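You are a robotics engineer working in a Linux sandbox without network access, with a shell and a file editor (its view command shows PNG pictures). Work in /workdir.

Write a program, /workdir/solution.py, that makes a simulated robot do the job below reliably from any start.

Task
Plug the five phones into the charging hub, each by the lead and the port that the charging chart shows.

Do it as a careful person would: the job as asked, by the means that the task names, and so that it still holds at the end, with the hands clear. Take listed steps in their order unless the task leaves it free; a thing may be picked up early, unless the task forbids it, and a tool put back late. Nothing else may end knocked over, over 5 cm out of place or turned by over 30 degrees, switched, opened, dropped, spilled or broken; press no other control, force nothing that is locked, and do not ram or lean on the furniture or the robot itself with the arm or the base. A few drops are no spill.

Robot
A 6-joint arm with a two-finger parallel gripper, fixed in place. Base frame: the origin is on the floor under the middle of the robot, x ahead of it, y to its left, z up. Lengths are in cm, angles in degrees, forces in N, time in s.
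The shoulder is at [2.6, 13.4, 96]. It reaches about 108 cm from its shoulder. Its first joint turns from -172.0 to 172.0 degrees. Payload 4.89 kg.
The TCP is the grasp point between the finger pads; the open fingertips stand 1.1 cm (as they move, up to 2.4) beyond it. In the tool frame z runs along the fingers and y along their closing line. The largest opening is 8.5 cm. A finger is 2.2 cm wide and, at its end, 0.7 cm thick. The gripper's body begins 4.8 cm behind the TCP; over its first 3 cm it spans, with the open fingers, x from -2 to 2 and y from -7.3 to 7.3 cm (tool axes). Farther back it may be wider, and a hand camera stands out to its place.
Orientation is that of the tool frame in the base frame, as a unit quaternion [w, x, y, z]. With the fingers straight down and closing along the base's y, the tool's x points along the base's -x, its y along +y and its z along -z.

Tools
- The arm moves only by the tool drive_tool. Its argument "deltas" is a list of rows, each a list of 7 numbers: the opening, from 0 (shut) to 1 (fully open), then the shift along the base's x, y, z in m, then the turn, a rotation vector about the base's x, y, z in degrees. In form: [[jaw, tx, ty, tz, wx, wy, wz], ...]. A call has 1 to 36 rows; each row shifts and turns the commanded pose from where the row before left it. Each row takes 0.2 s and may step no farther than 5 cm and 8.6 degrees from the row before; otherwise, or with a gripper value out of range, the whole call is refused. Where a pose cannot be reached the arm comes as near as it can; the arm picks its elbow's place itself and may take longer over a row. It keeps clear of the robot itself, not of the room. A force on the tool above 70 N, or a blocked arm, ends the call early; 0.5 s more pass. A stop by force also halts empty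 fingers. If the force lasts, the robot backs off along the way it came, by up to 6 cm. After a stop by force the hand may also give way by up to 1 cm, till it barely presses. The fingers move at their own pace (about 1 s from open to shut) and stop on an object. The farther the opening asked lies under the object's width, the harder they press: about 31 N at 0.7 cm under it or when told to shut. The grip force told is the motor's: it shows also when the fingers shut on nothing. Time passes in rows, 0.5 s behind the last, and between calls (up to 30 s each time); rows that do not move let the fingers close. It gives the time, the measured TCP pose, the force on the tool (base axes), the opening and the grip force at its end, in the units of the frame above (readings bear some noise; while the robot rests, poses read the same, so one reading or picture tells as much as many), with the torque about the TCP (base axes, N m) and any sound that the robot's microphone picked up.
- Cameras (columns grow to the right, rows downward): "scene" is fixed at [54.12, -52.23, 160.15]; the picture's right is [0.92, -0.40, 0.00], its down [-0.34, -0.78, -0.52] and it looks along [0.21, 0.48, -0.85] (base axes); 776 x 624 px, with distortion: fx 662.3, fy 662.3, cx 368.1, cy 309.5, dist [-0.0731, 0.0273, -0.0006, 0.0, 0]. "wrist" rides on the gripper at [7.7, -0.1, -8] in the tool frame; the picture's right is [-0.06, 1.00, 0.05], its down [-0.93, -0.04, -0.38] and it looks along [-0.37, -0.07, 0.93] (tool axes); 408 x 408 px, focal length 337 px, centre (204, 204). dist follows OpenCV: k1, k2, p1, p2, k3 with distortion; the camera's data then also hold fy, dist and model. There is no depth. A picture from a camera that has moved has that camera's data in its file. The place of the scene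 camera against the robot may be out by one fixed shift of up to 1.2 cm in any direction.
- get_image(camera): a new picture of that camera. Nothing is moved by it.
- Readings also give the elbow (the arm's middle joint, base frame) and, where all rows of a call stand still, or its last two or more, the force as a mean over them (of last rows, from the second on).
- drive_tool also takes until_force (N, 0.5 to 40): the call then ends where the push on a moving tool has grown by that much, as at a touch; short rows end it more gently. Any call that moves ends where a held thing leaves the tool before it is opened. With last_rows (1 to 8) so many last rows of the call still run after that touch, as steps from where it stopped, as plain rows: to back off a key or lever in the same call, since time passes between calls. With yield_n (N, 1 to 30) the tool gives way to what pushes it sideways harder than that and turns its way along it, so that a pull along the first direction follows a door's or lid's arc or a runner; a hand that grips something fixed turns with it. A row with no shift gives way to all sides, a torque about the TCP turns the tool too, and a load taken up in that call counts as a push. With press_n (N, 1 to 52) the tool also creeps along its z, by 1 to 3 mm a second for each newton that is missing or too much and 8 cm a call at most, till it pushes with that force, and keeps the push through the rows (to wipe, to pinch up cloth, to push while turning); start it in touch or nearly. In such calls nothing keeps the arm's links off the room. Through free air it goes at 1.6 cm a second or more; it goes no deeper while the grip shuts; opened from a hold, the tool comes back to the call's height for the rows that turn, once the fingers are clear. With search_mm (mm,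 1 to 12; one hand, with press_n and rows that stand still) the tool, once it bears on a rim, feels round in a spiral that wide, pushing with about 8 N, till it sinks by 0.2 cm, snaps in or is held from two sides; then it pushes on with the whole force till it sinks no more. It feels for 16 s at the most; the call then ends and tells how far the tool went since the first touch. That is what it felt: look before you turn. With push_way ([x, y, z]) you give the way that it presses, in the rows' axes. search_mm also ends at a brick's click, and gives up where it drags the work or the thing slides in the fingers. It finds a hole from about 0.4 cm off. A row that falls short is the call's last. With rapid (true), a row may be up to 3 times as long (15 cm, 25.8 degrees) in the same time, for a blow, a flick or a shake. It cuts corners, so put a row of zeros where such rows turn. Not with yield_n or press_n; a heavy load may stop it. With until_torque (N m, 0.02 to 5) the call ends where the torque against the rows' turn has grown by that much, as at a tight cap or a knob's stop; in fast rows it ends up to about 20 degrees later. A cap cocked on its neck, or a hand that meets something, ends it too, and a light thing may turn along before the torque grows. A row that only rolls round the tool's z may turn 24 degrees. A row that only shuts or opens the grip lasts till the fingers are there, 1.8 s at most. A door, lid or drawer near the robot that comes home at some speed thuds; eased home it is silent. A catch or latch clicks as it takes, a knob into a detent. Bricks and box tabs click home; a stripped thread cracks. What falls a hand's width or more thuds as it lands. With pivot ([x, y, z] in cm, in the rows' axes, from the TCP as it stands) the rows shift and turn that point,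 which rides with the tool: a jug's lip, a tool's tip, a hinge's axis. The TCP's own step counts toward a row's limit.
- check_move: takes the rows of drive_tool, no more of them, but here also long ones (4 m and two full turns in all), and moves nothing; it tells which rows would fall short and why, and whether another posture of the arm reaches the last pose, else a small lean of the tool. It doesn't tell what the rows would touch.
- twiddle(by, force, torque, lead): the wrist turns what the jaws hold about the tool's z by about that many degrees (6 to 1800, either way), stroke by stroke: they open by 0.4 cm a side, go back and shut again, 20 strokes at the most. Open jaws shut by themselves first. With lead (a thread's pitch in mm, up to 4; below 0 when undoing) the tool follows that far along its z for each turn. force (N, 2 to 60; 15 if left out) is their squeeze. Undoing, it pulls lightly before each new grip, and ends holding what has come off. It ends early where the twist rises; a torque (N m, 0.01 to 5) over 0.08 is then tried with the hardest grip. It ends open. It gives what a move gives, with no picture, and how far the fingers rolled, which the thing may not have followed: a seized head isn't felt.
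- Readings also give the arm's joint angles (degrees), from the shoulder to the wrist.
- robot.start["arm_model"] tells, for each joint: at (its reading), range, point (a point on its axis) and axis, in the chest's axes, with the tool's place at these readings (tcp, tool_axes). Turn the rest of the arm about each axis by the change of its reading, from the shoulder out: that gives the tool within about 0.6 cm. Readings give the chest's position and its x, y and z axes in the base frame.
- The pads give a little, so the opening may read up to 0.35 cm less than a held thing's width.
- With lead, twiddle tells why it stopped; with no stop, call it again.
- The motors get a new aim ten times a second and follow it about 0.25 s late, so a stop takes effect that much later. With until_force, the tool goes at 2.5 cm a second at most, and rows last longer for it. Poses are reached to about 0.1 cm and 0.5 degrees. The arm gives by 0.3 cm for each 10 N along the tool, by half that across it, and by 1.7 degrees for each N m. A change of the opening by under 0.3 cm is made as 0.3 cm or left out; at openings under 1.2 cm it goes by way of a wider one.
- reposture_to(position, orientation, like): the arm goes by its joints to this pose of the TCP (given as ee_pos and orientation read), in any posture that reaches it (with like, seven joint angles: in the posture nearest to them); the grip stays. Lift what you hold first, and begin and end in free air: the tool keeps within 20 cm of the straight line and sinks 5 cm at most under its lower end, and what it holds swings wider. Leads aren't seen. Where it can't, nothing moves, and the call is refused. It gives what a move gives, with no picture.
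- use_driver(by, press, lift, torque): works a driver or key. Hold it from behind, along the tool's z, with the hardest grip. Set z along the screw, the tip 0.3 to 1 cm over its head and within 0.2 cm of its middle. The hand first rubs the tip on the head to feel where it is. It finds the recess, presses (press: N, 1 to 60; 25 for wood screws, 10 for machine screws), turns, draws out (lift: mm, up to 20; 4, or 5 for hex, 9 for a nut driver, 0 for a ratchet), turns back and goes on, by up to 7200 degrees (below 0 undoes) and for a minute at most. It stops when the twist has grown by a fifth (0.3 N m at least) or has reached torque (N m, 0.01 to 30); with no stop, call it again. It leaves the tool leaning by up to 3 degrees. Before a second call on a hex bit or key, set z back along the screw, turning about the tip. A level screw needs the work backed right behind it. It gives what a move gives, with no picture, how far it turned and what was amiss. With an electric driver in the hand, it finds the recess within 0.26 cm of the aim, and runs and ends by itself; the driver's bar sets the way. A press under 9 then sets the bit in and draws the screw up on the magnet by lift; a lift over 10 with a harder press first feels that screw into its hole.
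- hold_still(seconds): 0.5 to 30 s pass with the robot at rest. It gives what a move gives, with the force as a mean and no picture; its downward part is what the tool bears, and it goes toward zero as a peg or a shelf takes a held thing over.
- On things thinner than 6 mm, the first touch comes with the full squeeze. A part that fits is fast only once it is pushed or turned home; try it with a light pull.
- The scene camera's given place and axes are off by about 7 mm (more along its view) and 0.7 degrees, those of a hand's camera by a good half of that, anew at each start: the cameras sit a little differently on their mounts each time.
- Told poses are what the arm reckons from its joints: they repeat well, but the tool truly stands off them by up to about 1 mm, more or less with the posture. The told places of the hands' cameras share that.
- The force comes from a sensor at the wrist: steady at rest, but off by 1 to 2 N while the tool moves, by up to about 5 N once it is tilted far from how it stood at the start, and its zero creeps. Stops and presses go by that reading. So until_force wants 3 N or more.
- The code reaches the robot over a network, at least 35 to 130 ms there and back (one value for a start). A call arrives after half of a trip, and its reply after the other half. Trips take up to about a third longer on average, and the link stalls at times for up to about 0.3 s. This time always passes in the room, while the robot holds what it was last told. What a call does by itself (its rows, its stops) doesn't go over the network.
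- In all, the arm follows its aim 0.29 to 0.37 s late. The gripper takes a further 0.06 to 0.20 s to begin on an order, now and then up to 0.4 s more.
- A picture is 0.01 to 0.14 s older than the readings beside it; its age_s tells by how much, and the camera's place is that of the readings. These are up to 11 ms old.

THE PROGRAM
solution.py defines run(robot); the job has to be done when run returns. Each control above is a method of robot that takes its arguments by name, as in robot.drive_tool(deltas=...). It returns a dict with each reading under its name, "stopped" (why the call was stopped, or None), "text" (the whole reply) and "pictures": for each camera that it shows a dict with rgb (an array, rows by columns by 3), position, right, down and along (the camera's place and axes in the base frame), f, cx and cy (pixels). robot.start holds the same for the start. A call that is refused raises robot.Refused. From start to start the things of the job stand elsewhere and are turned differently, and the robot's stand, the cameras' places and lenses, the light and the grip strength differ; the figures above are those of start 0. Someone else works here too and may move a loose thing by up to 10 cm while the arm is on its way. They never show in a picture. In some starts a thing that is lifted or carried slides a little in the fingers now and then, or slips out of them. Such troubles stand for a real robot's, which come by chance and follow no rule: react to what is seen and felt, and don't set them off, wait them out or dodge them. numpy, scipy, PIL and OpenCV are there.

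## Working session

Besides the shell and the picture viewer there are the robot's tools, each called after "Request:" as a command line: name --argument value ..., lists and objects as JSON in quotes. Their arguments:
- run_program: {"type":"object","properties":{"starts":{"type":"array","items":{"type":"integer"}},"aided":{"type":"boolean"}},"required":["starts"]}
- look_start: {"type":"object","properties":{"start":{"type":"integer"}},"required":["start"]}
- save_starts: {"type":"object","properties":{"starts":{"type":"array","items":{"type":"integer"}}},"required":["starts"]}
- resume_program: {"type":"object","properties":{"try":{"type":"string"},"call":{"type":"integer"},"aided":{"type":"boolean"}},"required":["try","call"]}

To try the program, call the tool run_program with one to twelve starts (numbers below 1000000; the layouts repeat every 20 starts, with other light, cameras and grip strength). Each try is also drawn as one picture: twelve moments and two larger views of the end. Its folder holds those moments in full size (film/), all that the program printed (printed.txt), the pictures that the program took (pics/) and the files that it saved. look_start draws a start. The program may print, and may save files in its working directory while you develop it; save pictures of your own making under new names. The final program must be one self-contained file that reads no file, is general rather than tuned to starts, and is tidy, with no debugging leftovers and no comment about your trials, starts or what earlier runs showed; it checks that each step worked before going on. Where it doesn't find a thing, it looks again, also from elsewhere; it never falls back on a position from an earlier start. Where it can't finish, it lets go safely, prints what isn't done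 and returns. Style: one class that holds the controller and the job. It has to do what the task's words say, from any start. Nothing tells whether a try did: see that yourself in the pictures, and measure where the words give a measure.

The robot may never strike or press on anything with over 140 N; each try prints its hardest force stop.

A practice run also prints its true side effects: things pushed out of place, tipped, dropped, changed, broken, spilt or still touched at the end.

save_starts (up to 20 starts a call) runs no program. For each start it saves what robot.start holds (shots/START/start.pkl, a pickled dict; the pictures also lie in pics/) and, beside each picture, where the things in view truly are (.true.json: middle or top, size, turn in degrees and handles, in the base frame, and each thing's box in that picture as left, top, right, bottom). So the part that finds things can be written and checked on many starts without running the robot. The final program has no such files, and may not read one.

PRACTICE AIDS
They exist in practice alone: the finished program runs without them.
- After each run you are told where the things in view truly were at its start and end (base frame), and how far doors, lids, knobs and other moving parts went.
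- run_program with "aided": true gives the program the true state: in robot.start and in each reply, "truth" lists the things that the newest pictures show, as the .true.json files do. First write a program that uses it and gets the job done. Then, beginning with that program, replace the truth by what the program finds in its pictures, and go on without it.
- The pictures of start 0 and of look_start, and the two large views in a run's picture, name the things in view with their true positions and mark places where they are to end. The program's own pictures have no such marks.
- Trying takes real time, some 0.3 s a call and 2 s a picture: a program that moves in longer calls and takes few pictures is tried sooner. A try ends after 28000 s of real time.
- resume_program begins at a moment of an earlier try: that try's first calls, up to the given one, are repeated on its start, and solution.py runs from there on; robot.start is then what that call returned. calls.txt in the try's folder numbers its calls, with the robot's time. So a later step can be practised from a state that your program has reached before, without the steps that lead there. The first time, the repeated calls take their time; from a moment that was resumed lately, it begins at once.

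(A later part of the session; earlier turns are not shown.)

View /workdir/my/m0.png

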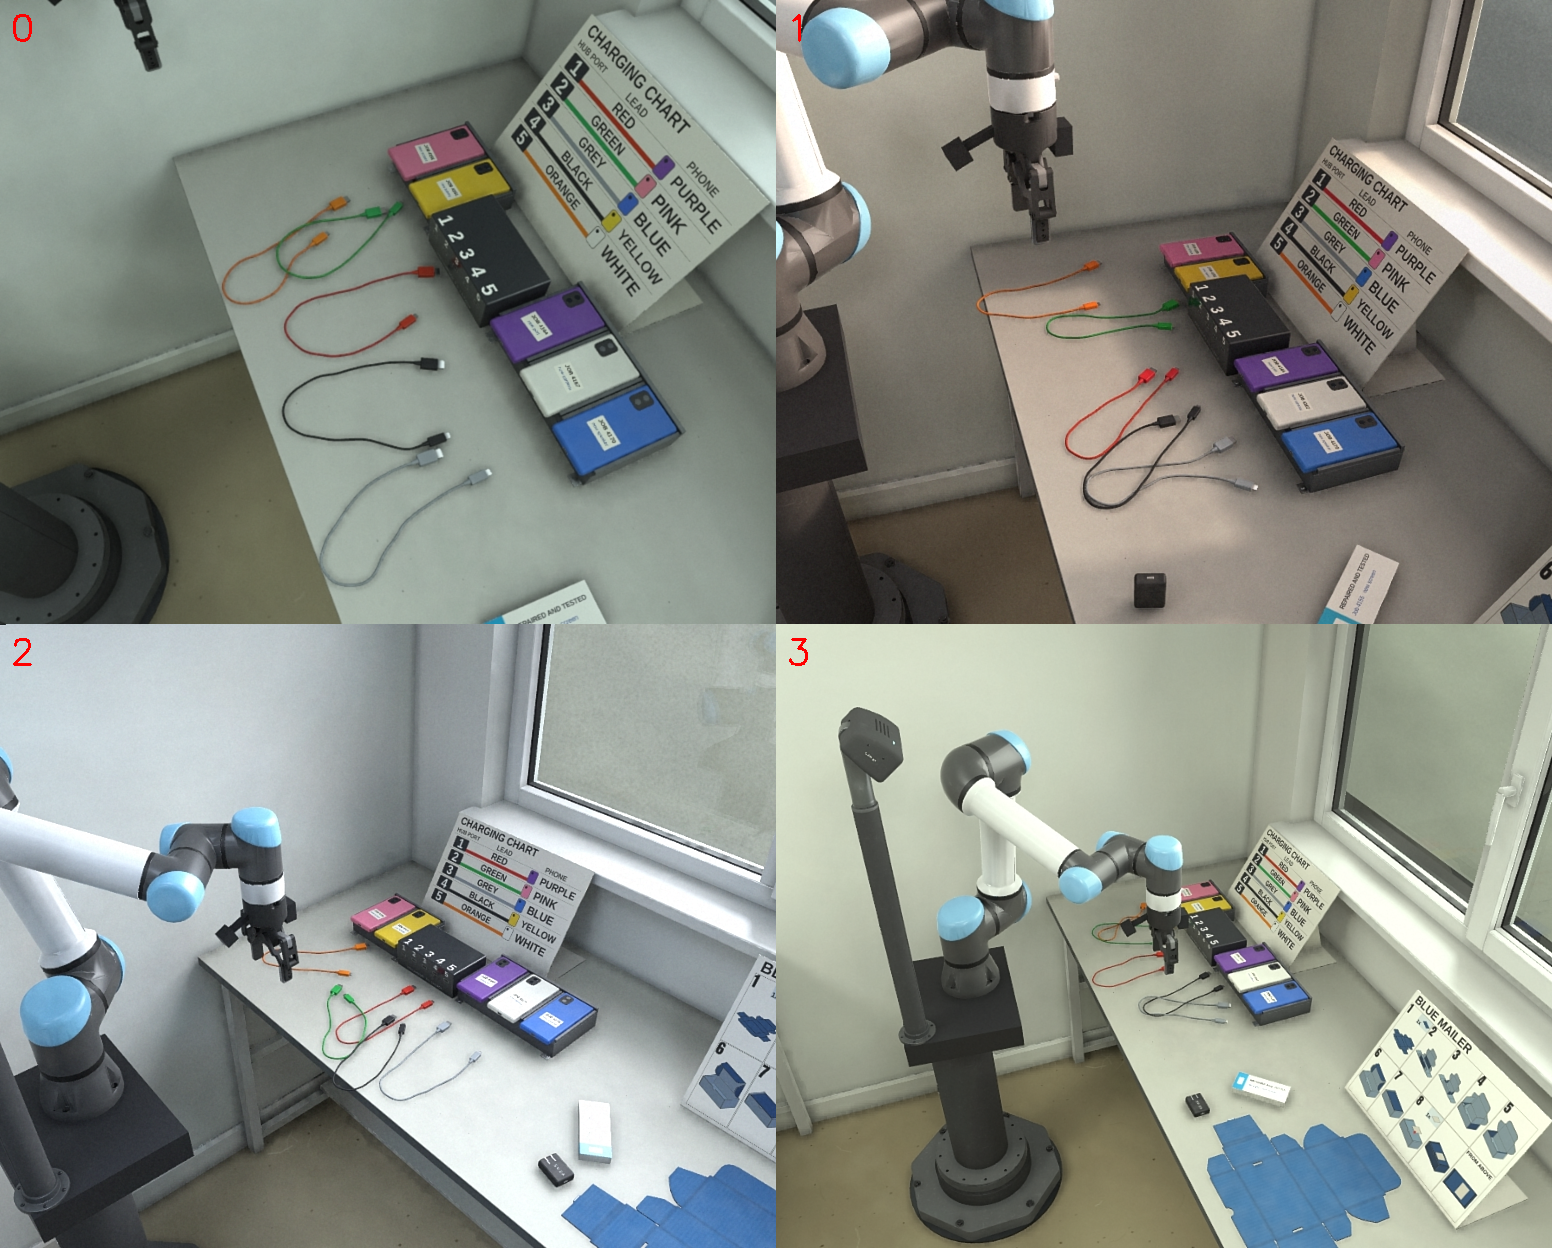

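View /workdir/my/m1.png

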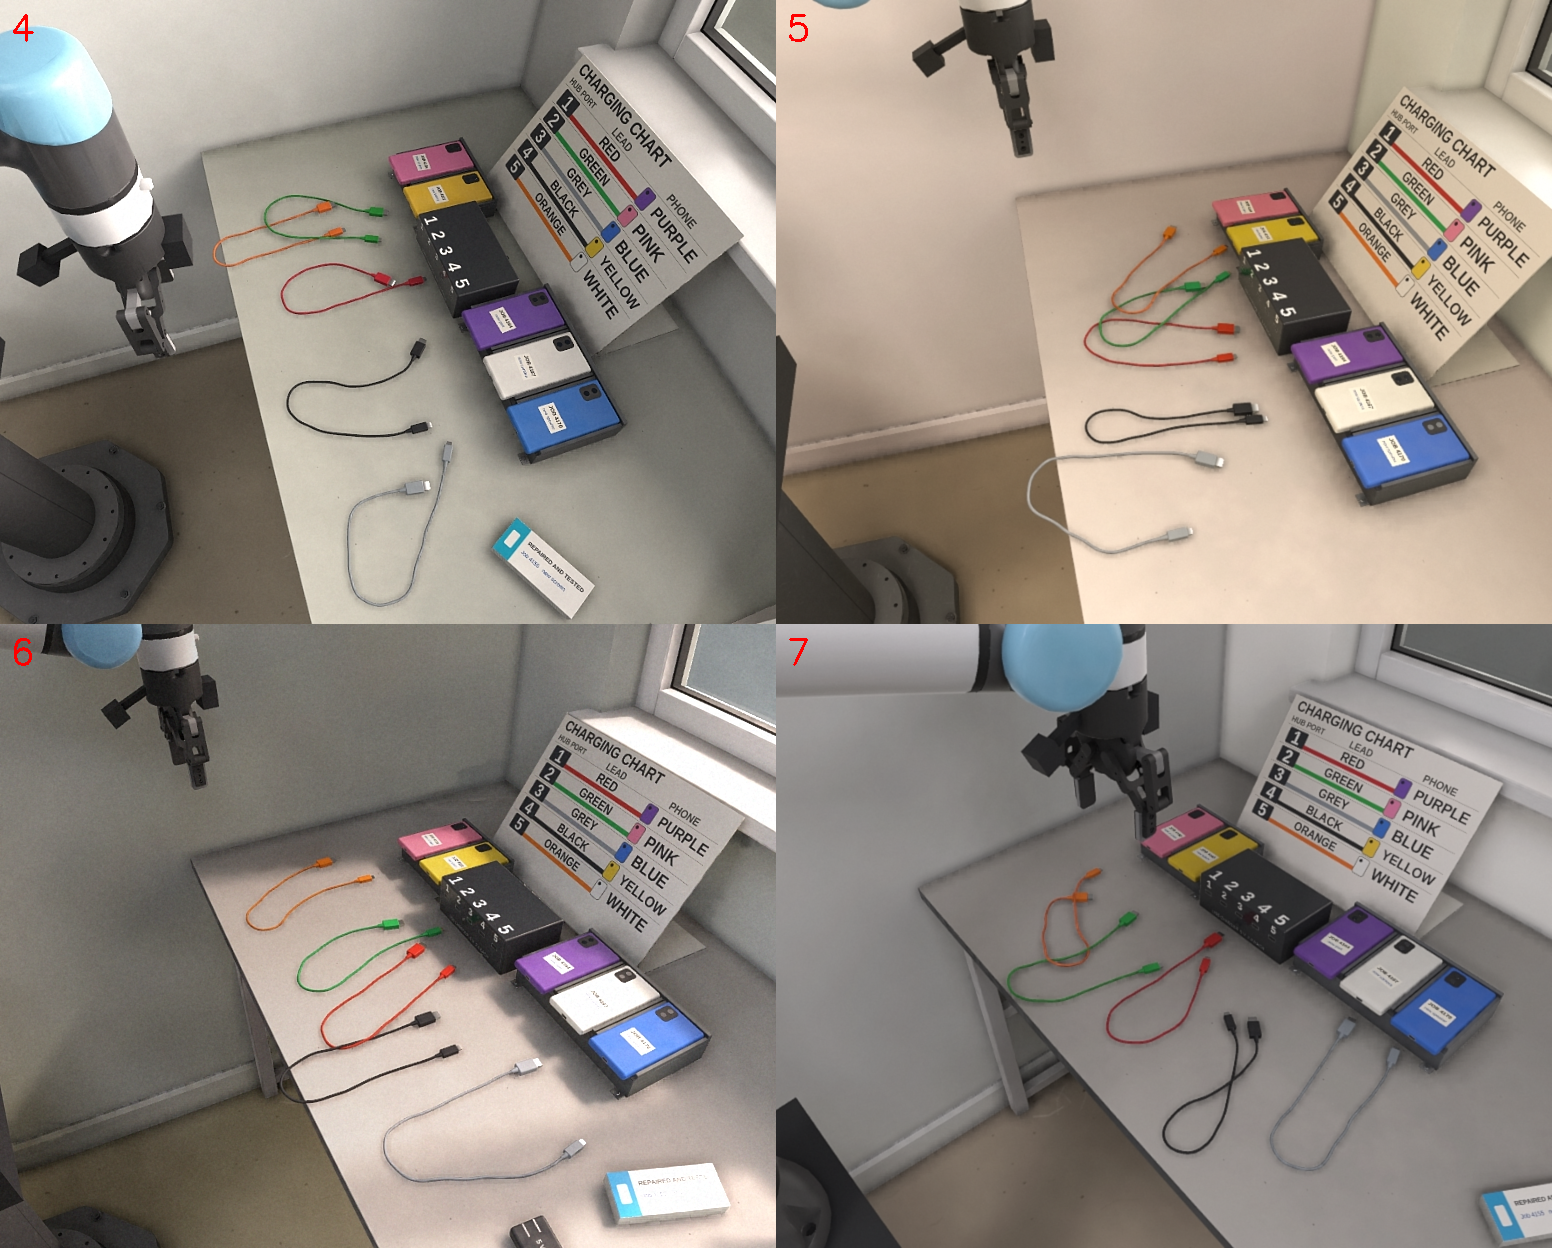

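View /workdir/my/m2.png

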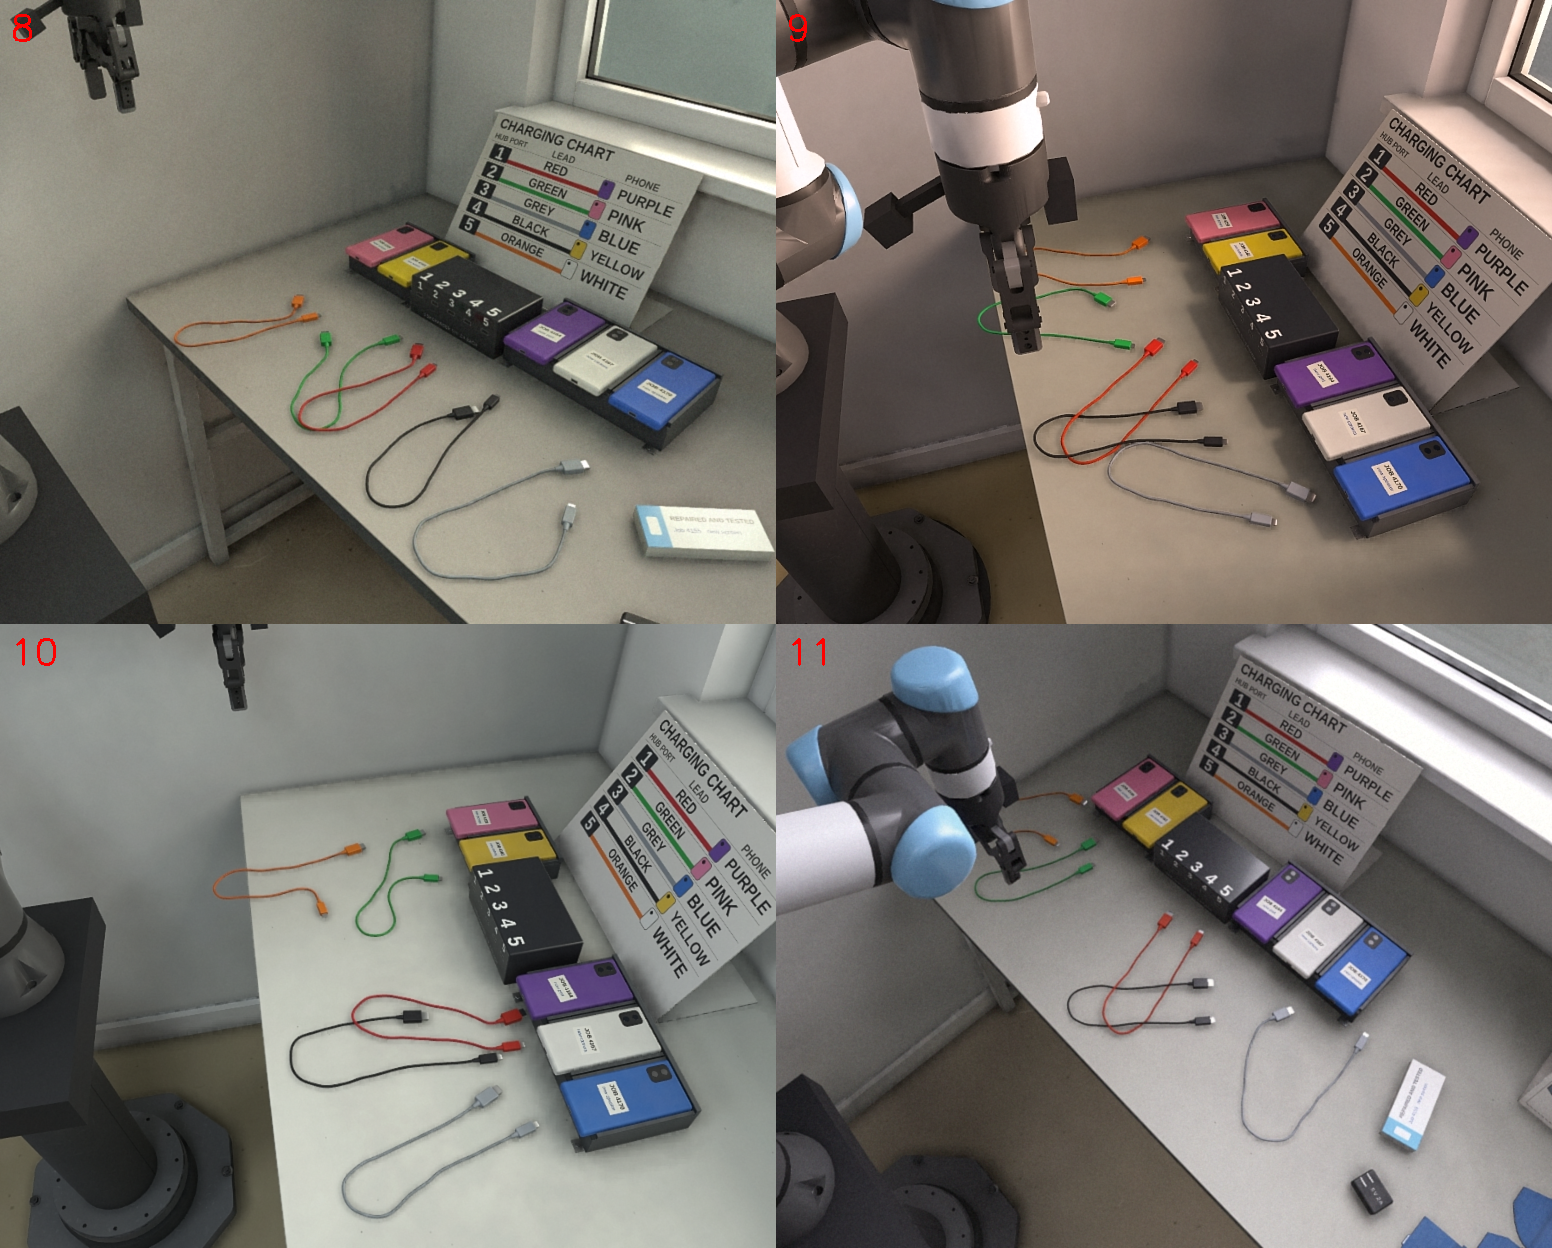

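View /workdir/my/m3.png

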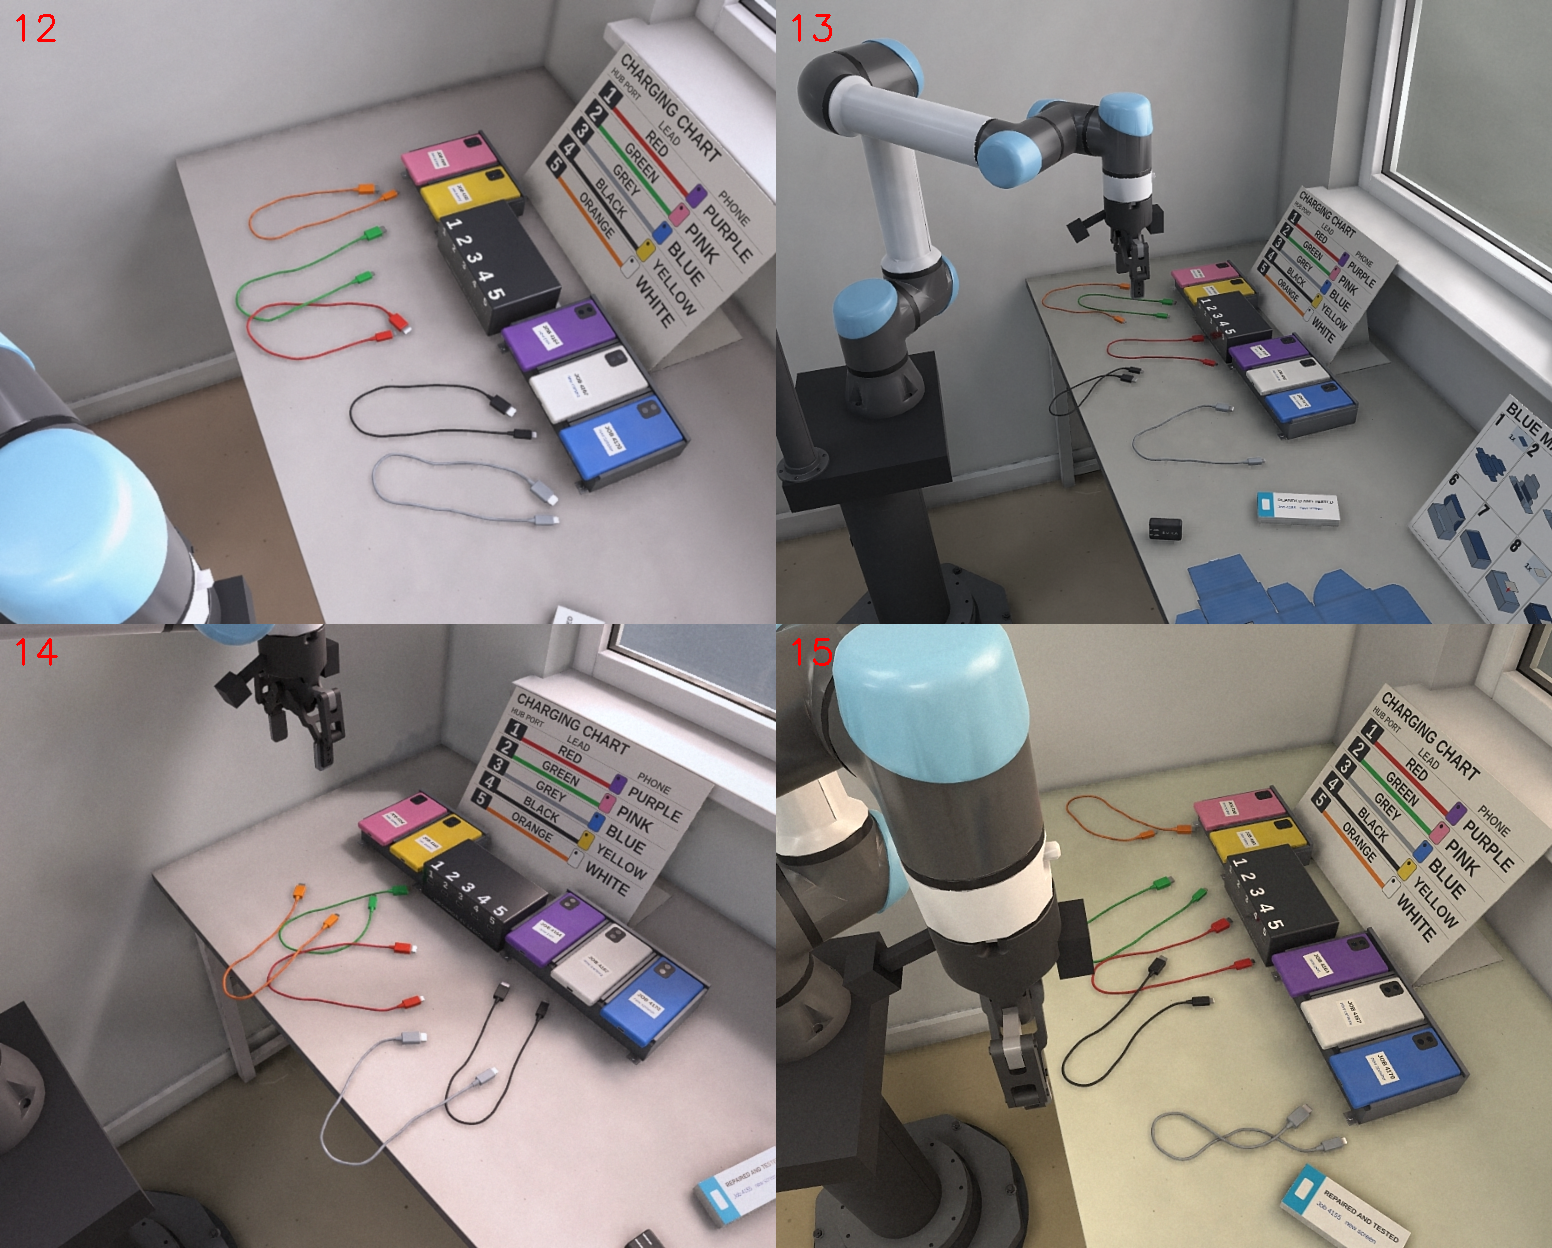

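View /workdir/my/m4.png

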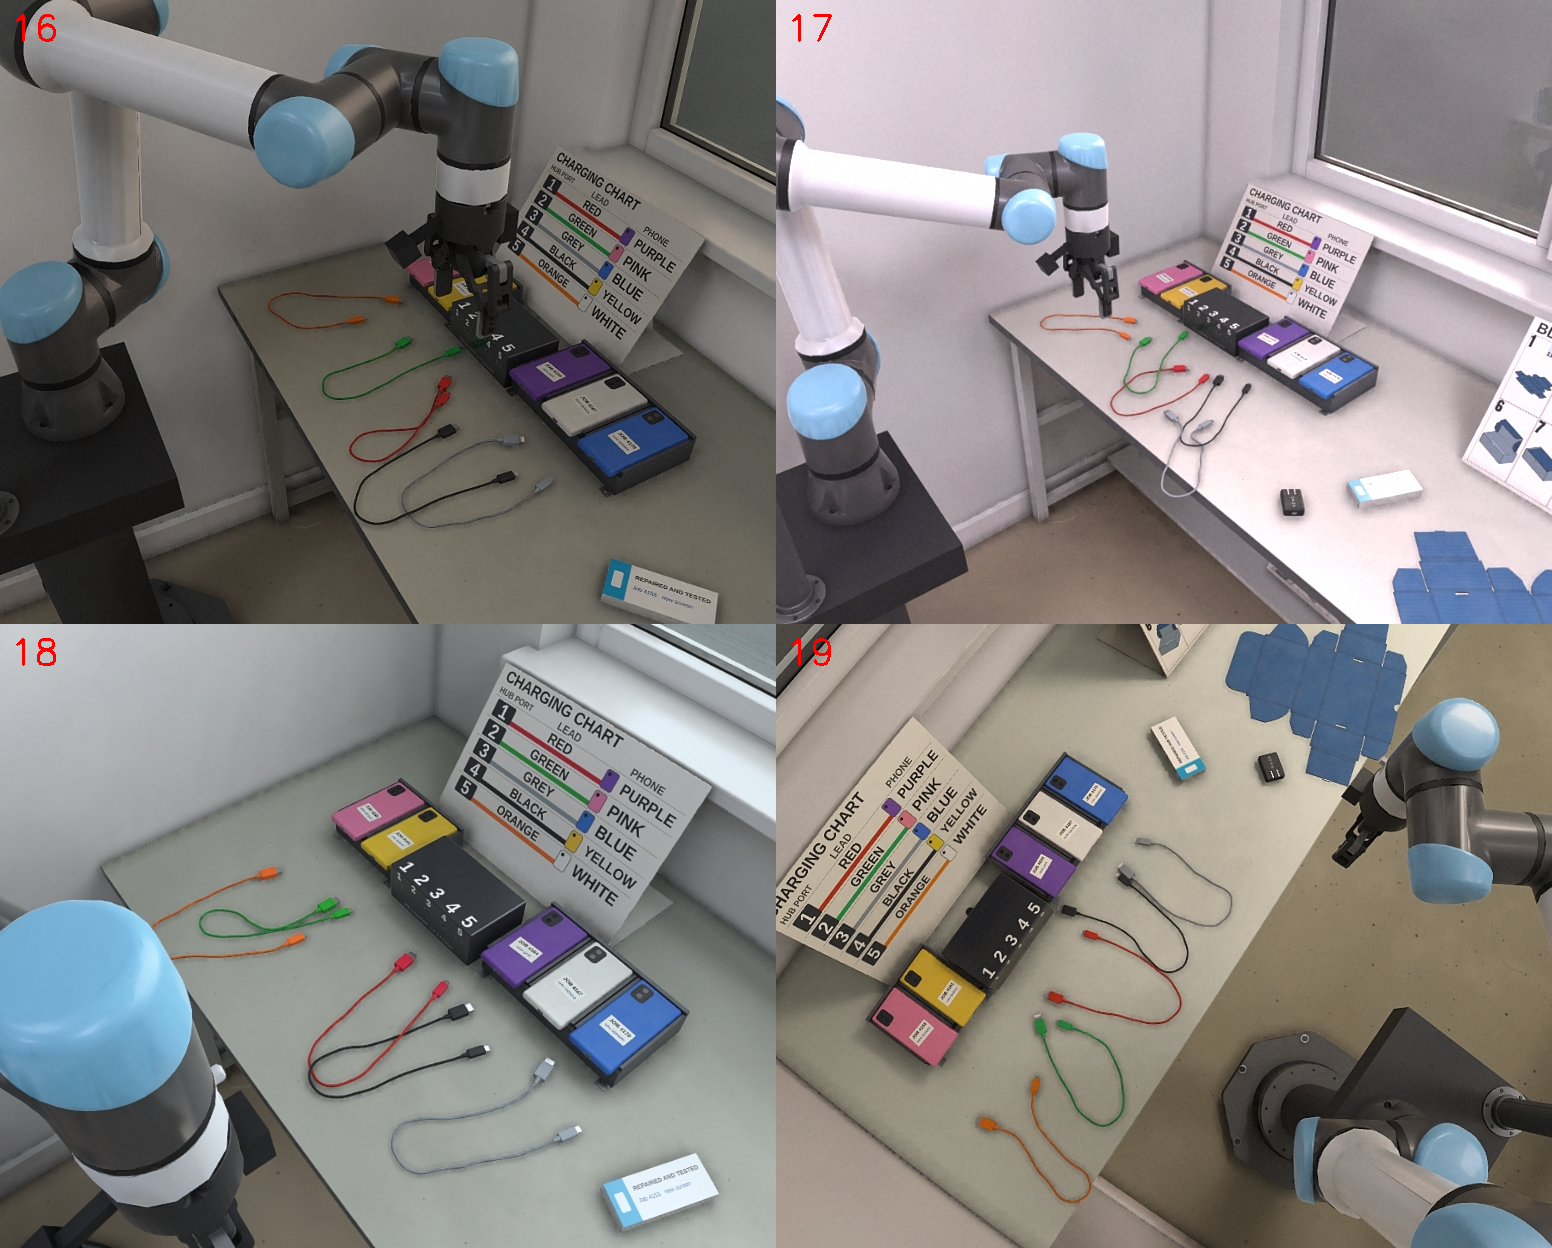

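```bash
cd /workdir; python3 -c "
import pickle, json, numpy as np
from scipy.spatial.transform import Rotation as R
np.set_printoptions(precision=2,suppress=True)
for i in range(20):
    d=pickle.load(open(f'shots/{i}/start.pkl','rb'))
    s=d['pictures']['scene']; w=d['pictures']['wrist']
    q=d['orientation']; Rt=R.from_quat([q[1],q[2],q[3],q[0]]).as_matrix()
    print(i,d['ee_pos'],q,'scene',s['position'],s['f'],s.get('model'),'wr',Rt.T@(w['position']-d['ee_pos']),Rt.T@w['along'],w['f'],w['rgb'].shape,w.get('dist'),d['chest position'])
for i in range(20):
    t=json.load(open(f'shots/{i}/pics/000_scene.true.json'))['things']
    print(i,' '.join('%s%s(%.0f,%.0f,%d)'%(x['name'][0],x['name'].split()[1][:4],x['centre'][0],x['centre'][1],x['yaw']+90) for x in t if 'plug' in x['name']), set((tuple(x['size']),x['tilt'],x['centre'][2]) for x in t if 'plug' in x['name']), [x['name'] for x in t if 'plug' not in x['name'] and 'lead' not in x['name']])
"
```

```text
0 [57.02, 26.86, 105.71] [0.0, 0.0, 1.0, 0.0] scene [ 54.12 -52.23 160.15] 662.3 radial wr [ 7.63 -0.05 -8.03] [-0.37 -0.07  0.92] 336.7 (408, 408, 3) None [-0.01, -0.0, 95.99]
1 [42.66, -22.1, 109.14] [-0.002, 0.0, 1.0, -0.001] scene [  22.57 -106.25  156.99] 790.8 radial wr [ 8.21 -0.11 -8.15] [-0.41  0.02  0.91] 386.4 (408, 408, 3) None [-0.01, -0.01, 95.99]
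2 [41.33, -14.11, 100.18] [0.0, 0.0, 1.0, -0.001] scene [ -15.96 -112.35  184.44] 767.5 radial wr [ 7.65 -0.19 -7.97] [-0.4  -0.02  0.92] 341.9 (408, 408, 3) None [-0.02, -0.0, 96.0]
3 [49.16, -31.41, 101.08] [0.0, 0.0, 1.0, 0.0] scene [   6.69 -165.    207.22] 767.5 radial wr [ 7.7  -0.45 -8.47] [-0.37 -0.06  0.93] 321.8 (408, 408, 3) None [-0.01, 0.01, 96.01]
4 [52.02, -9.03, 106.41] [-0.001, 0.0, 1.0, 0.0] scene [ 66.83 -46.68 158.92] 590.8 radial wr [ 7.8   0.43 -8.02] [-0.4  -0.06  0.92] 313.2 (408, 408, 3) None [-0.0, 0.01, 95.99]
5 [55.47, 7.58, 107.9] [-0.001, 0.0, 1.0, 0.0] scene [ 51.57 -64.14 144.35] 634.7 radial wr [ 8.27  0.25 -7.89] [-0.38  0.06  0.92] 364.2 (408, 408, 3) None [-0.0, 0.01, 96.02]
6 [54.2, 14.2, 101.46] [-0.001, 0.0, 1.0, 0.001] scene [ 33.78 -70.48 140.97] 649.0 radial wr [ 7.76  0.07 -8.26] [-0.49  0.04  0.87] 387.7 (408, 408, 3) None [0.01, -0.0, 95.98]
7 [56.05, -1.32, 106.42] [0.0, 0.0, 1.0, 0.0] scene [ 16.3  -46.98 145.25] 656.8 radial wr [ 7.77  0.02 -7.85] [-0.5  -0.03  0.86] 337.5 (408, 408, 3) None [0.01, -0.0, 96.0]
8 [40.26, 25.06, 110.81] [0.001, 0.0, 1.0, -0.001] scene [  7.07 -62.21 134.21] 667.8 radial wr [ 7.66 -0.23 -8.09] [-0.41  0.04  0.91] 337.3 (408, 408, 3) None [-0.01, 0.0, 96.01]
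9 [43.89, -29.96, 109.1] [0.0, 0.0, 1.0, 0.0] scene [ 43.91 -72.15 146.39] 679.1 radial wr [ 7.72 -0.32 -7.98] [-0.51  0.    0.86] 366.8 (408, 408, 3) None [0.0, -0.0, 96.0]
10 [42.91, 24.72, 104.62] [0.001, -0.003, 1.0, -0.001] scene [ 46.94 -65.09 151.34] 669.1 radial wr [ 7.66  0.24 -8.1 ] [-0.46  0.06  0.88] 313.8 (408, 408, 3) None [0.01, 0.02, 96.02]
11 [55.27, 10.4, 99.88] [-0.001, 0.001, 1.0, 0.0] scene [ 36.08 -40.45 165.76] 605.5 radial wr [ 7.82 -0.51 -8.43] [-0.44  0.06  0.89] 364.8 (408, 408, 3) None [-0.01, 0.01, 96.02]
12 [47.02, -38.47, 107.6] [0.001, 0.0, 1.0, -0.001] scene [ 56.64 -52.38 166.07] 771.9 radial wr [ 8.47  0.07 -8.22] [-0.36  0.03  0.93] 340.0 (408, 408, 3) None [-0.02, 0.01, 96.01]
13 [50.09, -22.85, 110.5] [0.0, 0.0, 1.0, 0.0] scene [  20.86 -129.74  172.2 ] 775.2 radial wr [ 8.16 -0.17 -8.41] [-0.42 -0.06  0.9 ] 375.7 (408, 408, 3) None [-0.02, -0.02, 96.0]
14 [58.09, 0.26, 107.89] [0.0, 0.0, 1.0, 0.0] scene [ 19.24 -57.98 148.41] 630.7 radial wr [ 7.58 -0.19 -8.11] [-0.48 -0.01  0.88] 377.4 (408, 408, 3) None [-0.01, 0.02, 96.02]
15 [40.16, -29.1, 109.01] [0.0, 0.0, 1.0, 0.0] scene [ 44.79 -55.81 149.77] 653.8 radial wr [ 8.33  0.06 -8.4 ] [-0.46  0.01  0.89] 335.7 (408, 408, 3) None [0.01, -0.0, 96.0]
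16 [50.05, -39.41, 109.32] [0.0, 0.0, 1.0, 0.0] scene [  9.9  -99.26 161.36] 759.9 radial wr [ 8.13 -0.12 -7.88] [-0.41  0.07  0.91] 306.8 (408, 408, 3) None [0.0, 0.01, 96.02]
17 [52.06, -5.36, 104.16] [0.0, 0.0, 1.0, 0.0] scene [  -7.28 -106.15  172.15] 752.4 radial wr [ 8.53 -0.43 -8.44] [-0.43 -0.06  0.9 ] 307.1 (408, 408, 3) None [0.01, -0.0, 96.0]
18 [39.13, -39.73, 106.77] [0.0, 0.0, 1.0, 0.0] scene [ 39.33 -60.16 158.63] 733.7 radial wr [ 8.79  0.16 -8.41] [-0.41  0.05  0.91] 308.2 (408, 408, 3) None [-0.01, 0.01, 96.0]
19 [43.77, -30.57, 102.58] [0.0, 0.0, 1.0, 0.0] scene [ 51.23  10.88 178.27] 565.4 radial wr [ 7.73  0.32 -8.43] [-0.38 -0.01  0.93] 356.5 (408, 408, 3) None [0.0, 0.0, 96.01]
0 wred(87,-2,-22) sred(80,-9,15) wgree(84,13,-10) sgree(88,12,30) wgrey(73,-29,-5) sgrey(78,-34,0) wblac(80,-16,-29) sblac(76,-27,-4) woran(79,17,10) soran(74,12,20) {((1.3, 0.8, 4.1), 90, 73.0), ((1.7, 0.9, 4.4), 90, 73.0)} []
1 wred(61,-17,31) sred(65,-18,34) wgree(73,0,17) sgree(70,-5,-26) wgrey(66,-35,12) sgrey(65,-43,-43) wblac(60,-28,-5) sblac(65,-28,40) woran(64,18,18) soran(59,5,0) {((1.7, 0.9, 4.4), 90, 73.5), ((1.3, 0.8, 4.0), 90, 73.4)} []
2 wred(78,-12,-2) sred(78,-18,-2) wgree(66,-1,22) sgree(66,-5,84) wgrey(75,-26,4) sgrey(73,-37,12) wblac(68,-17,8) sblac(68,-21,38) woran(81,9,-25) soran(71,3,-54) {((1.3, 0.8, 4.2), 90, 73.6), ((1.7, 0.9, 4.4), 90, 73.6), ((1.7, 0.9, 4.4), 89, 73.6), ((1.3, 0.8, 4.2), 89, 73.6)} []
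3 wred(60,6,-11) wgrey(69,-20,-21) sgrey(66,-26,-27) wblac(69,-7,21) sblac(71,-13,18) woran(62,32,66) {((1.7, 0.9, 4.4), 90, 72.8), ((1.7, 0.9, 4.4), 88, 72.8), ((1.3, 0.8, 4.2), 90, 72.7)} ['charger', 'boxed phone', 'blue phone', 'blue mailer left inner wall', 'white phone']
4 wred(81,13,-38) sred(86,11,5) wgree(83,28,-19) sgree(80,22,-19) wgrey(78,-24,-2) sgrey(84,-20,65) wblac(84,-2,52) sblac(80,-15,4) woran(73,31,11) soran(74,25,11) {((1.3, 0.8, 4.0), 90, 73.6), ((1.7, 0.9, 4.4), 90, 73.7)} []
5 wred(81,-1,-24) sred(79,-6,-8) wgree(79,10,-10) sgree(85,11,23) wgrey(70,-22,-35) sgrey(63,-30,-4) wblac(77,-16,-13) sblac(78,-18,-13) woran(80,26,49) soran(87,18,24) {((1.7, 0.9, 4.4), 89, 73.8), ((1.7, 0.9, 4.4), 90, 73.8), ((1.2, 0.7, 3.9), 90, 73.7)} []
6 wred(78,-9,16) sred(79,-16,16) wgree(78,-2,-21) sgree(83,-7,-9) wgrey(77,-36,-12) sgrey(74,-49,3) wblac(71,-22,-8) sblac(70,-28,-8) woran(77,20,-2) soran(81,12,-10) {((1.2, 0.7, 3.9), 90, 73.8), ((1.7, 0.9, 4.4), 90, 73.9)} []
7 wred(76,-0,-2) sred(70,-3,27) wgree(70,13,5) sgree(64,2,-25) wgrey(75,-25,6) sgrey(75,-32,14) wblac(66,-16,47) sblac(65,-13,56) woran(68,23,-44) soran(74,26,0) {((1.2, 0.8, 4.0), 85, 73.4), ((1.7, 0.9, 4.4), 90, 73.3), ((1.2, 0.8, 4.0), 90, 73.3)} ['purple phone']
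8 wred(67,-6,34) sred(65,-10,8) wgree(59,6,56) sgree(66,-1,-16) wgrey(64,-36,-34) sgrey(57,-40,24) wblac(62,-20,-26) sblac(66,-21,10) woran(62,18,42) soran(61,12,-19) {((1.7, 0.9, 4.4), 90, 73.9), ((1.3, 0.8, 4.1), 90, 73.8)} []
9 wred(62,-5,37) sred(66,-10,37) wgree(57,8,-53) sgree(57,-3,-27) wgrey(72,-34,-45) sgrey(67,-36,-28) wblac(63,-17,-6) sblac(65,-24,-18) woran(66,20,33) soran(62,11,-6) {((1.7, 0.9, 4.4), 90, 73.4), ((1.7, 0.9, 4.4), 88, 73.5), ((1.3, 0.8, 4.0), 90, 73.4)} []
10 wred(73,-17,9) sred(71,-22,-4) wgree(68,23,13) sgree(69,12,-16) wgrey(66,-28,23) sgrey(69,-33,13) wblac(60,-14,-10) sblac(68,-23,-4) woran(57,22,13) soran(50,9,-82) {((1.2, 0.7, 3.9), 90, 74.3), ((1.7, 0.9, 4.4), 90, 74.4)} []
11 wred(77,-2,14) sred(79,-8,16) wgree(78,21,-7) sgree(74,17,-10) wgrey(79,-28,-20) sgrey(84,-40,10) wblac(73,-15,-40) sblac(68,-20,-38) woran(84,31,-75) soran(74,27,-79) {((1.7, 0.9, 4.4), 90, 73.6), ((1.3, 0.8, 4.2), 90, 73.5), ((1.7, 0.9, 4.4), 87, 73.7)} ['yellow phone']
12 wred(75,9,-63) sred(72,8,1) wgree(75,27,13) sgree(72,18,15) wgrey(86,-20,-59) sgrey(84,-24,-15) wblac(85,-7,-55) sblac(86,-12,-20) woran(76,36,-12) soran(80,34,17) {((1.2, 0.7, 3.9), 90, 73.3), ((1.7, 0.9, 4.4), 90, 73.3)} ['charger']
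13 wred(75,10,-10) sred(74,0,-43) wgree(73,28,-30) sgree(70,22,-30) wgrey(71,-16,-32) sgrey(71,-33,-11) wblac(55,-0,-39) sblac(57,2,-37) woran(65,38,-35) soran(60,23,-58) {((1.7, 0.9, 4.4), 90, 73.6), ((1.3, 0.8, 4.2), 90, 73.5)} ['charger']
14 wred(67,-10,-50) sred(60,-19,-20) wgree(76,-0,-36) sgree(70,0,42) wgrey(56,-24,-39) sgrey(59,-35,-9) wblac(72,-27,19) sblac(74,-33,19) woran(62,11,40) soran(62,2,14) {((1.3, 0.8, 4.2), 88, 73.0), ((1.3, 0.8, 4.2), 90, 73.0), ((1.7, 0.9, 4.4), 90, 73.0)} ['yellow phone']
15 wred(67,10,21) sred(68,2,7) wgree(60,21,17) sgree(66,17,39) wgrey(68,-24,30) sgrey(71,-28,3) wblac(56,4,49) sblac(61,-4,-8) woran(67,34,-12) soran(60,34,12) {((1.3, 0.8, 4.0), 90, 73.0), ((1.7, 0.9, 4.4), 90, 73.0), ((1.7, 0.9, 4.4), 87, 73.1)} ['charger']
16 wred(64,-16,37) sred(61,-19,30) wgree(63,-2,20) sgree(69,-9,4) wgrey(66,-32,-29) sgrey(65,-42,13) wblac(58,-26,5) sblac(61,-38,-6) woran(67,11,-43) soran(58,8,-10) {((1.7, 0.9, 4.4), 90, 73.6), ((1.3, 0.8, 4.2), 88, 73.6), ((1.3, 0.8, 4.2), 90, 73.5)} ['white phone']
17 wred(78,2,-31) sred(80,-4,21) wgree(78,15,16) sgree(87,12,24) wgrey(66,-10,88) sgrey(70,-17,4) wblac(82,-7,27) sblac(85,-13,27) woran(81,25,-58) soran(76,20,-81) {((1.7, 0.9, 4.4), 90, 74.2), ((1.3, 0.8, 4.2), 90, 74.3), ((1.7, 0.9, 4.4), 87, 74.2), ((1.3, 0.8, 4.2), 90, 74.1), ((1.7, 0.9, 4.4), 89, 74.2)} []
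18 wred(80,-9,10) sred(82,-16,16) wgree(78,7,0) sgree(79,5,-15) wgrey(84,-34,15) sgrey(80,-42,-14) wblac(81,-20,-14) sblac(79,-26,-19) woran(74,19,-17) soran(70,5,-5) {((1.2, 0.8, 3.9), 90, 73.1), ((1.7, 0.9, 4.4), 89, 73.2), ((1.2, 0.8, 3.9), 89, 73.2), ((1.7, 0.9, 4.4), 90, 73.2)} []
19 wred(68,16,18) sred(70,2,19) wgree(67,22,-35) sgree(64,18,17) wgrey(72,-12,-7) sgrey(74,-18,28) wblac(77,1,21) sblac(72,-10,-1) woran(64,41,18) soran(61,31,-63) {((1.3, 0.8, 4.0), 90, 73.7), ((1.7, 0.9, 4.4), 90, 73.7)} ['charger']
```

```bash
cd /workdir; mkdir -p dev; cat > dev/base.py <<'EOF'
import pickle, time
import numpy as np, cv2
from scipy.spatial.transform import Rotation as Rot

def quat_R(q): return Rot.from_quat([q[1],q[2],q[3],q[0]]).as_matrix()
DOWN=np.diag([-1.,1.,-1.])
def tool_R(yaw=0,pitch=0,roll=0):
    # pitch>0: fingers point forward
    return (Rot.from_euler('z',yaw,degrees=True)*Rot.from_euler('x',roll,degrees=True)*Rot.from_euler('y',-pitch,degrees=True)).as_matrix()@DOWN
class Cam:
    def __init__(s,p):
        s.rgb=p.get('rgb'); s.pos=np.array(p['position'],float)
        s.R=np.array([p['right'],p['down'],p['along']],float)
        s.K=np.array([[p['f'],0,p['cx']],[0,p.get('fy',p['f']),p['cy']],[0,0,1.]])
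        s.dist=np.array(p['dist'],float) if p.get('dist') is not None else np.zeros(5)
    def project(s,P):
        P=np.asarray(P,float); c=(P-s.pos)@s.R.T
        x,y=c[...,0]/c[...,2],c[...,1]/c[...,2]; r=x*x+y*y
        k1,k2,p1,p2,k3=s.dist; g=1+r*(k1+r*(k2+r*k3))
        u=x*g+2*p1*x*y+p2*(r+2*x*x); v=y*g+p1*(r+2*y*y)+2*p2*x*y
        return np.stack([u*s.K[0,0]+s.K[0,2],v*s.K[1,1]+s.K[1,2]],-1)
    def ray(s,uv):
        uv=np.asarray(uv,float)
        n=cv2.undistortPoints(uv.reshape(-1,1,2),s.K,s.dist).reshape(uv.shape)
        return np.concatenate([n,np.ones(uv.shape[:-1]+(1,))],-1)@s.R
    def at_z(s,uv,z):
        d=s.ray(uv); return s.pos+d*((z-s.pos[2])/d[...,2:3])
class Arm:
    def __init__(s,robot):
        s.r=robot; s.last=robot.start
        s.p=np.array(s.last['ee_pos'],float); s.R=quat_R(s.last['orientation']); s.jaw=min(1,s.last['grip_width']/8.5); s.n=0
    def move(s,p=None,R=None,jaw=None,step=4.,turn=8.,settle=0,**kw):
        p=s.p if p is None else np.array(p,float); R=s.R if R is None else R
        if jaw is not None: s.jaw=jaw/8.5
        d=p-s.p; w=Rot.from_matrix(R@s.R.T).as_rotvec(degrees=True)
        n=int(max(1,np.ceil(np.linalg.norm(d)/step),np.ceil(np.linalg.norm(w)/turn)))
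        rows=[[s.jaw,*(d/n/100),*(w/n)]]*n+[[s.jaw,0,0,0,0,0,0]]*settle
        rows=[[float(x) for x in r] for r in rows]
        t=time.time()
        for i in range(0,len(rows),36):
            s.last=s.r.drive_tool(deltas=rows[i:i+36],**kw)
            if s.last['stopped']: break
        s.p,s.R=p,R
        if s.last['stopped']:
            s.p=np.array(s.last['ee_pos'],float); s.R=quat_R(s.last['orientation'])
        print('move',np.round(p,2),'->',s.last['ee_pos'],'F',s.last['ft_force'],'w',s.last['grip_width'],'t',s.last['time'],s.last['stopped'],list(s.last.get('pictures',{})),'%.1fs'%(time.time()-t))
        return s.last
    def look(s,name,cam='wrist'):
        t=time.time()
        r=s.r.get_image(camera=cam); p=dict(r['pictures'][cam])
        p['ee_pos']=r.get('ee_pos',s.last['ee_pos']); p['orientation']=r.get('orientation',s.last['orientation']); p['truth']=r.get('truth')
        pickle.dump(p,open(f'{name}.pkl','wb'))
        print('look',name,'%.1fs'%(time.time()-t))
        return r
EOF
python3 -c "
import sys; sys.path.insert(0,'dev')
from base import *
d=pickle.load(open('shots/0/start.pkl','rb'))
c=Cam(d['pictures']['scene'])
for uv,z in [((445,220),78),((489,290),78),((432,217),78),((484,305),78),((551,285),78),((494,196),78),((481,326),72.6),((388,152),76),((581,476),76),((676,435),76),((496,144),72.6),((621,333),72.6)]: print(uv,c.at_z(uv,z).round(1))
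"

```

```text
(445, 220) [92.3  4.2 78. ]
(489, 290) [ 92.2 -10.2  78. ]
(432, 217) [90.7  5.6 78. ]
(484, 305) [ 90.3 -12.2  78. ]
(551, 285) [101.2 -13.2  78. ]
(494, 196) [102.    5.5  78. ]
(481, 326) [ 90.4 -12.7  72.6]
(388, 152) [91.2 23.3 76. ]
(581, 476) [ 90.1 -39.5  76. ]
(676, 435) [105.1 -40.1  76. ]
(496, 144) [111.8  20.2  72.6]
(621, 333) [109.5 -22.6  72.6]
```

```bash
cd /workdir; cat dev/base.py > solution.py; cat >> solution.py <<'EOF'
def run(robot):
    a=Arm(robot)
    print([x for x in dir(robot) if not x.startswith('_')])
    a.move([80,-3,100],settle=2); r=a.look('a'); print(r['text']); print({k:v for k,v in r.items() if k not in('pictures','text')})
    a.move([84,-3,88],tool_R(0,30),settle=2); a.look('b'); print(a.last['text'])
    a.move([86,-3,78],tool_R(0,30),settle=2); a.look('c'); a.look('c_s','scene')
    a.move([88,-3,77],tool_R(0,20),settle=2); a.look('d')
    a.move([86,-22,78],tool_R(0,30),settle=2); a.look('e')
    a.move([86,14,78],tool_R(0,30),settle=2); a.look('f')
    a.move([80,-16.4,78],tool_R(-29,0),settle=2); a.look('g')
    a.move([75,-30,78],tool_R(0,-20),settle=2); a.look('h')
    a.move([75,-30,82],tool_R(90,0),settle=2); a.look('i')
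    a.move([76,-29,77],tool_R(170,0),settle=2); a.look('j')
    a.move([76,-29,77],tool_R(170,25),settle=2); a.look('k'); a.look('k_s','scene')
    a.move([78,15,82],tool_R(170,0),settle=2)
    a.move([78,15,77],tool_R(170,15),settle=2); a.look('l')
    a.move([78,15,90],tool_R(90,0),settle=2)
EOF
```

```text
(no output)
```

Request:
run_program --starts '[0]' --aided true

```text
start 0: the program ran to its end; ended at 35 s after 28 calls; force stops 0; side effects: none; picture: runs/002_start0/film.png
truly, at the start (base frame, cm): red lead middle [71.2, -3.7, 72.8]; wide red plug middle [86.7, -1.5, 73.0], turned -112.0 degrees; small red plug middle [80.0, -8.7, 73.0], turned -75.0 degrees; green lead middle [74.2, 9.9, 73.0]; wide green plug middle [83.9, 13.0, 73.0], turned -100.0 degrees; small green plug middle [87.7, 12.3, 73.0], turned -60.0 degrees; grey lead middle [63.8, -34.5, 72.8]; wide grey plug middle [73.3, -29.1, 73.0], turned -95.0 degrees; small grey plug middle [78.3, -34.3, 73.0], turned -90.0 degrees; black lead middle [66.2, -17.6, 72.8]; wide black plug middle [79.9, -16.4, 73.0], turned -119.0 degrees; small black plug middle [75.6, -27.3, 73.0], turned -94.0 degrees; orange lead middle [64.8, 10.4, 72.8]; wide orange plug middle [79.1, 17.2, 73.0], turned -80.0 degrees; small orange plug middle [73.5, 11.5, 73.0], turned -70.0 degrees
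truly, at the end (base frame, cm): red lead middle [71.2, -3.7, 72.8]; wide red plug middle [86.7, -1.5, 73.0], turned -112.0 degrees; small red plug middle [80.0, -8.7, 73.0], turned -75.0 degrees; green lead middle [74.2, 9.9, 73.0]; wide green plug middle [83.9, 13.0, 73.0], turned -100.0 degrees; small green plug middle [87.7, 12.3, 73.0], turned -60.0 degrees; grey lead middle [63.8, -34.5, 72.8]; wide grey plug middle [73.3, -29.1, 73.0], turned -95.0 degrees; small grey plug middle [78.3, -34.3, 73.0], turned -90.0 degrees; black lead middle [66.2, -17.6, 72.8]; wide black plug middle [79.9, -16.4, 73.0], turned -119.0 degrees; small black plug middle [75.6, -27.3, 73.0], turned -94.0 degrees; orange lead middle [64.8, 10.4, 72.8]; wide orange plug middle [79.1, 17.2, 73.0], turned -80.0 degrees; small orange plug middle [73.5, 11.5, 73.0], turned -70.0 degrees; pink phone middle [97.9, 18.0, 77.0], turned -91.0 degrees
 black plug', 'centre': [75.6, -27.3, 73.0], 'size': [1.3, 0.8, 4.1], 'yaw': -94.0, 'tilt': 90, 'foot_top_z': [72.6, 73.4]}, {'name': 'orange lead', 'centre': [64.8, 10.4, 72.8], 'corners': [[77.2, 16.9, 73.0], [77.2, 16.9, 73.0], [56.3, 9.3, 72.8], [58.1, 4.7, 72.8]], 'top_z': 73.0}, {'name': 'wide orange plug', 'centre': [79.1, 17.2, 73.0], 'size': [1.7, 0.9, 4.4], 'yaw': -80.0, 'tilt': 90, 'foot_top_z': [72.6, 73.5]}, {'name': 'small orange plug', 'centre': [73.5, 11.5, 73.0], 'size': [1.3, 0.8, 4.1], 'yaw': -70.0, 'tilt': 90, 'foot_top_z': [72.6, 73.4]}, {'name': 'yellow phone', 'centre': [97.7, 9.1, 77.0], 'size': [7.4, 15.3, 1.3], 'yaw': -91.0, 'tilt': 0, 'foot_top_z': [76.3, 77.6]}]}
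move [84. -3. 88.] -> [84.04, -3.0, 87.99] F [0.6, 0.4, 0.4] w 8.53 t 5.1 None [] 0.8s
look b 0.6s
time: 5.1
ee_pos: [84.04, -3.0, 87.99]
orientation: [0.26, 0.0, 0.966, 0.001]
ft_force: [0.6, 0.4, 0.4]
mean force: [0.8, 0.53, 0.81]
wrist_torque: [-0.04, 0.09, -0.02]
grip_width: 8.53
grip_force: 0.2
joint angles: [-14.4, 37.9, 0.0, 92.7, 160.0, 82.7, -12.5]
elbow: [31.5, -5.81, 129.51]
joints allow a turn about the tool's z of: [180.0, -160.0]
chest position: [-0.01, -0.0, 95.99]
chest axes: [[1.0, 0.0, 0.0], [0.0, 1.0, 0.0], [0.0, 0.0, 1.0]]
move [86. -3. 78.] -> [86.06, -3.02, 78.04] F [-0.1, 0.6, 0.2] w 8.53 t 6.9 None [] 0.7s
look c 0.3s
look c_s 0.6s
move [88. -3. 77.] -> [87.99, -2.98, 76.97] F [-0.3, 0.3, -0.2] w 8.53 t 8.8 None [] 0.7s
look d 0.2s
move [ 86. -22.  78.] -> [86.05, -22.04, 78.0] F [0.8, 1.1, -0.3] w 8.53 t 10.9 None [] 0.9s
look e 0.3s
move [86. 14. 78.] -> [86.01, 14.04, 78.0] F [0.3, 0.5, -0.2] w 8.53 t 13.9 None [] 1.2s
look f 0.6s
move [ 80.  -16.4  78. ] -> [80.04, -16.47, 78.01] F [0.1, 0.4, 0.0] w 8.53 t 16.7 None [] 1.1s
look g 0.3s
move [ 75. -30.  78.] -> [75.07, -29.99, 78.04] F [-0.3, -0.4, 1.9] w 8.53 t 18.9 None [] 0.9s
look h 0.3s
move [ 75. -30.  82.] -> [75.01, -30.05, 81.94] F [-0.2, 0.3, 0.7] w 8.53 t 22.5 None [] 1.6s
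look i 0.3s
move [ 76. -29.  77.] -> [75.75, -29.27, 78.69] F [0.1, -0.1, 0.8] w 8.53 t 24.9 None [] 1.0s
look j 0.5s
move [ 76. -29.  77.] -> [75.75, -29.28, 78.72] F [-0.2, -0.9, 1.4] w 8.53 t 26.8 None [] 0.8s
look k 0.3s
look k_s 0.7s
move [78. 15. 82.] -> [77.78, 14.77, 83.74] F [-0.5, 0.1, 0.7] w 8.53 t 30.5 None [] 1.4s
move [78. 15. 77.] -> [77.8, 14.79, 78.74] F [-0.1, 0.0, 1.1] w 8.53 t 32.0 None [] 0.6s
look l 0.5s
move [78. 15. 90.] -> [77.78, 14.75, 91.75] F [0.5, 0.2, 0.1] w 8.53 t 35.4 None [] 1.3s
```

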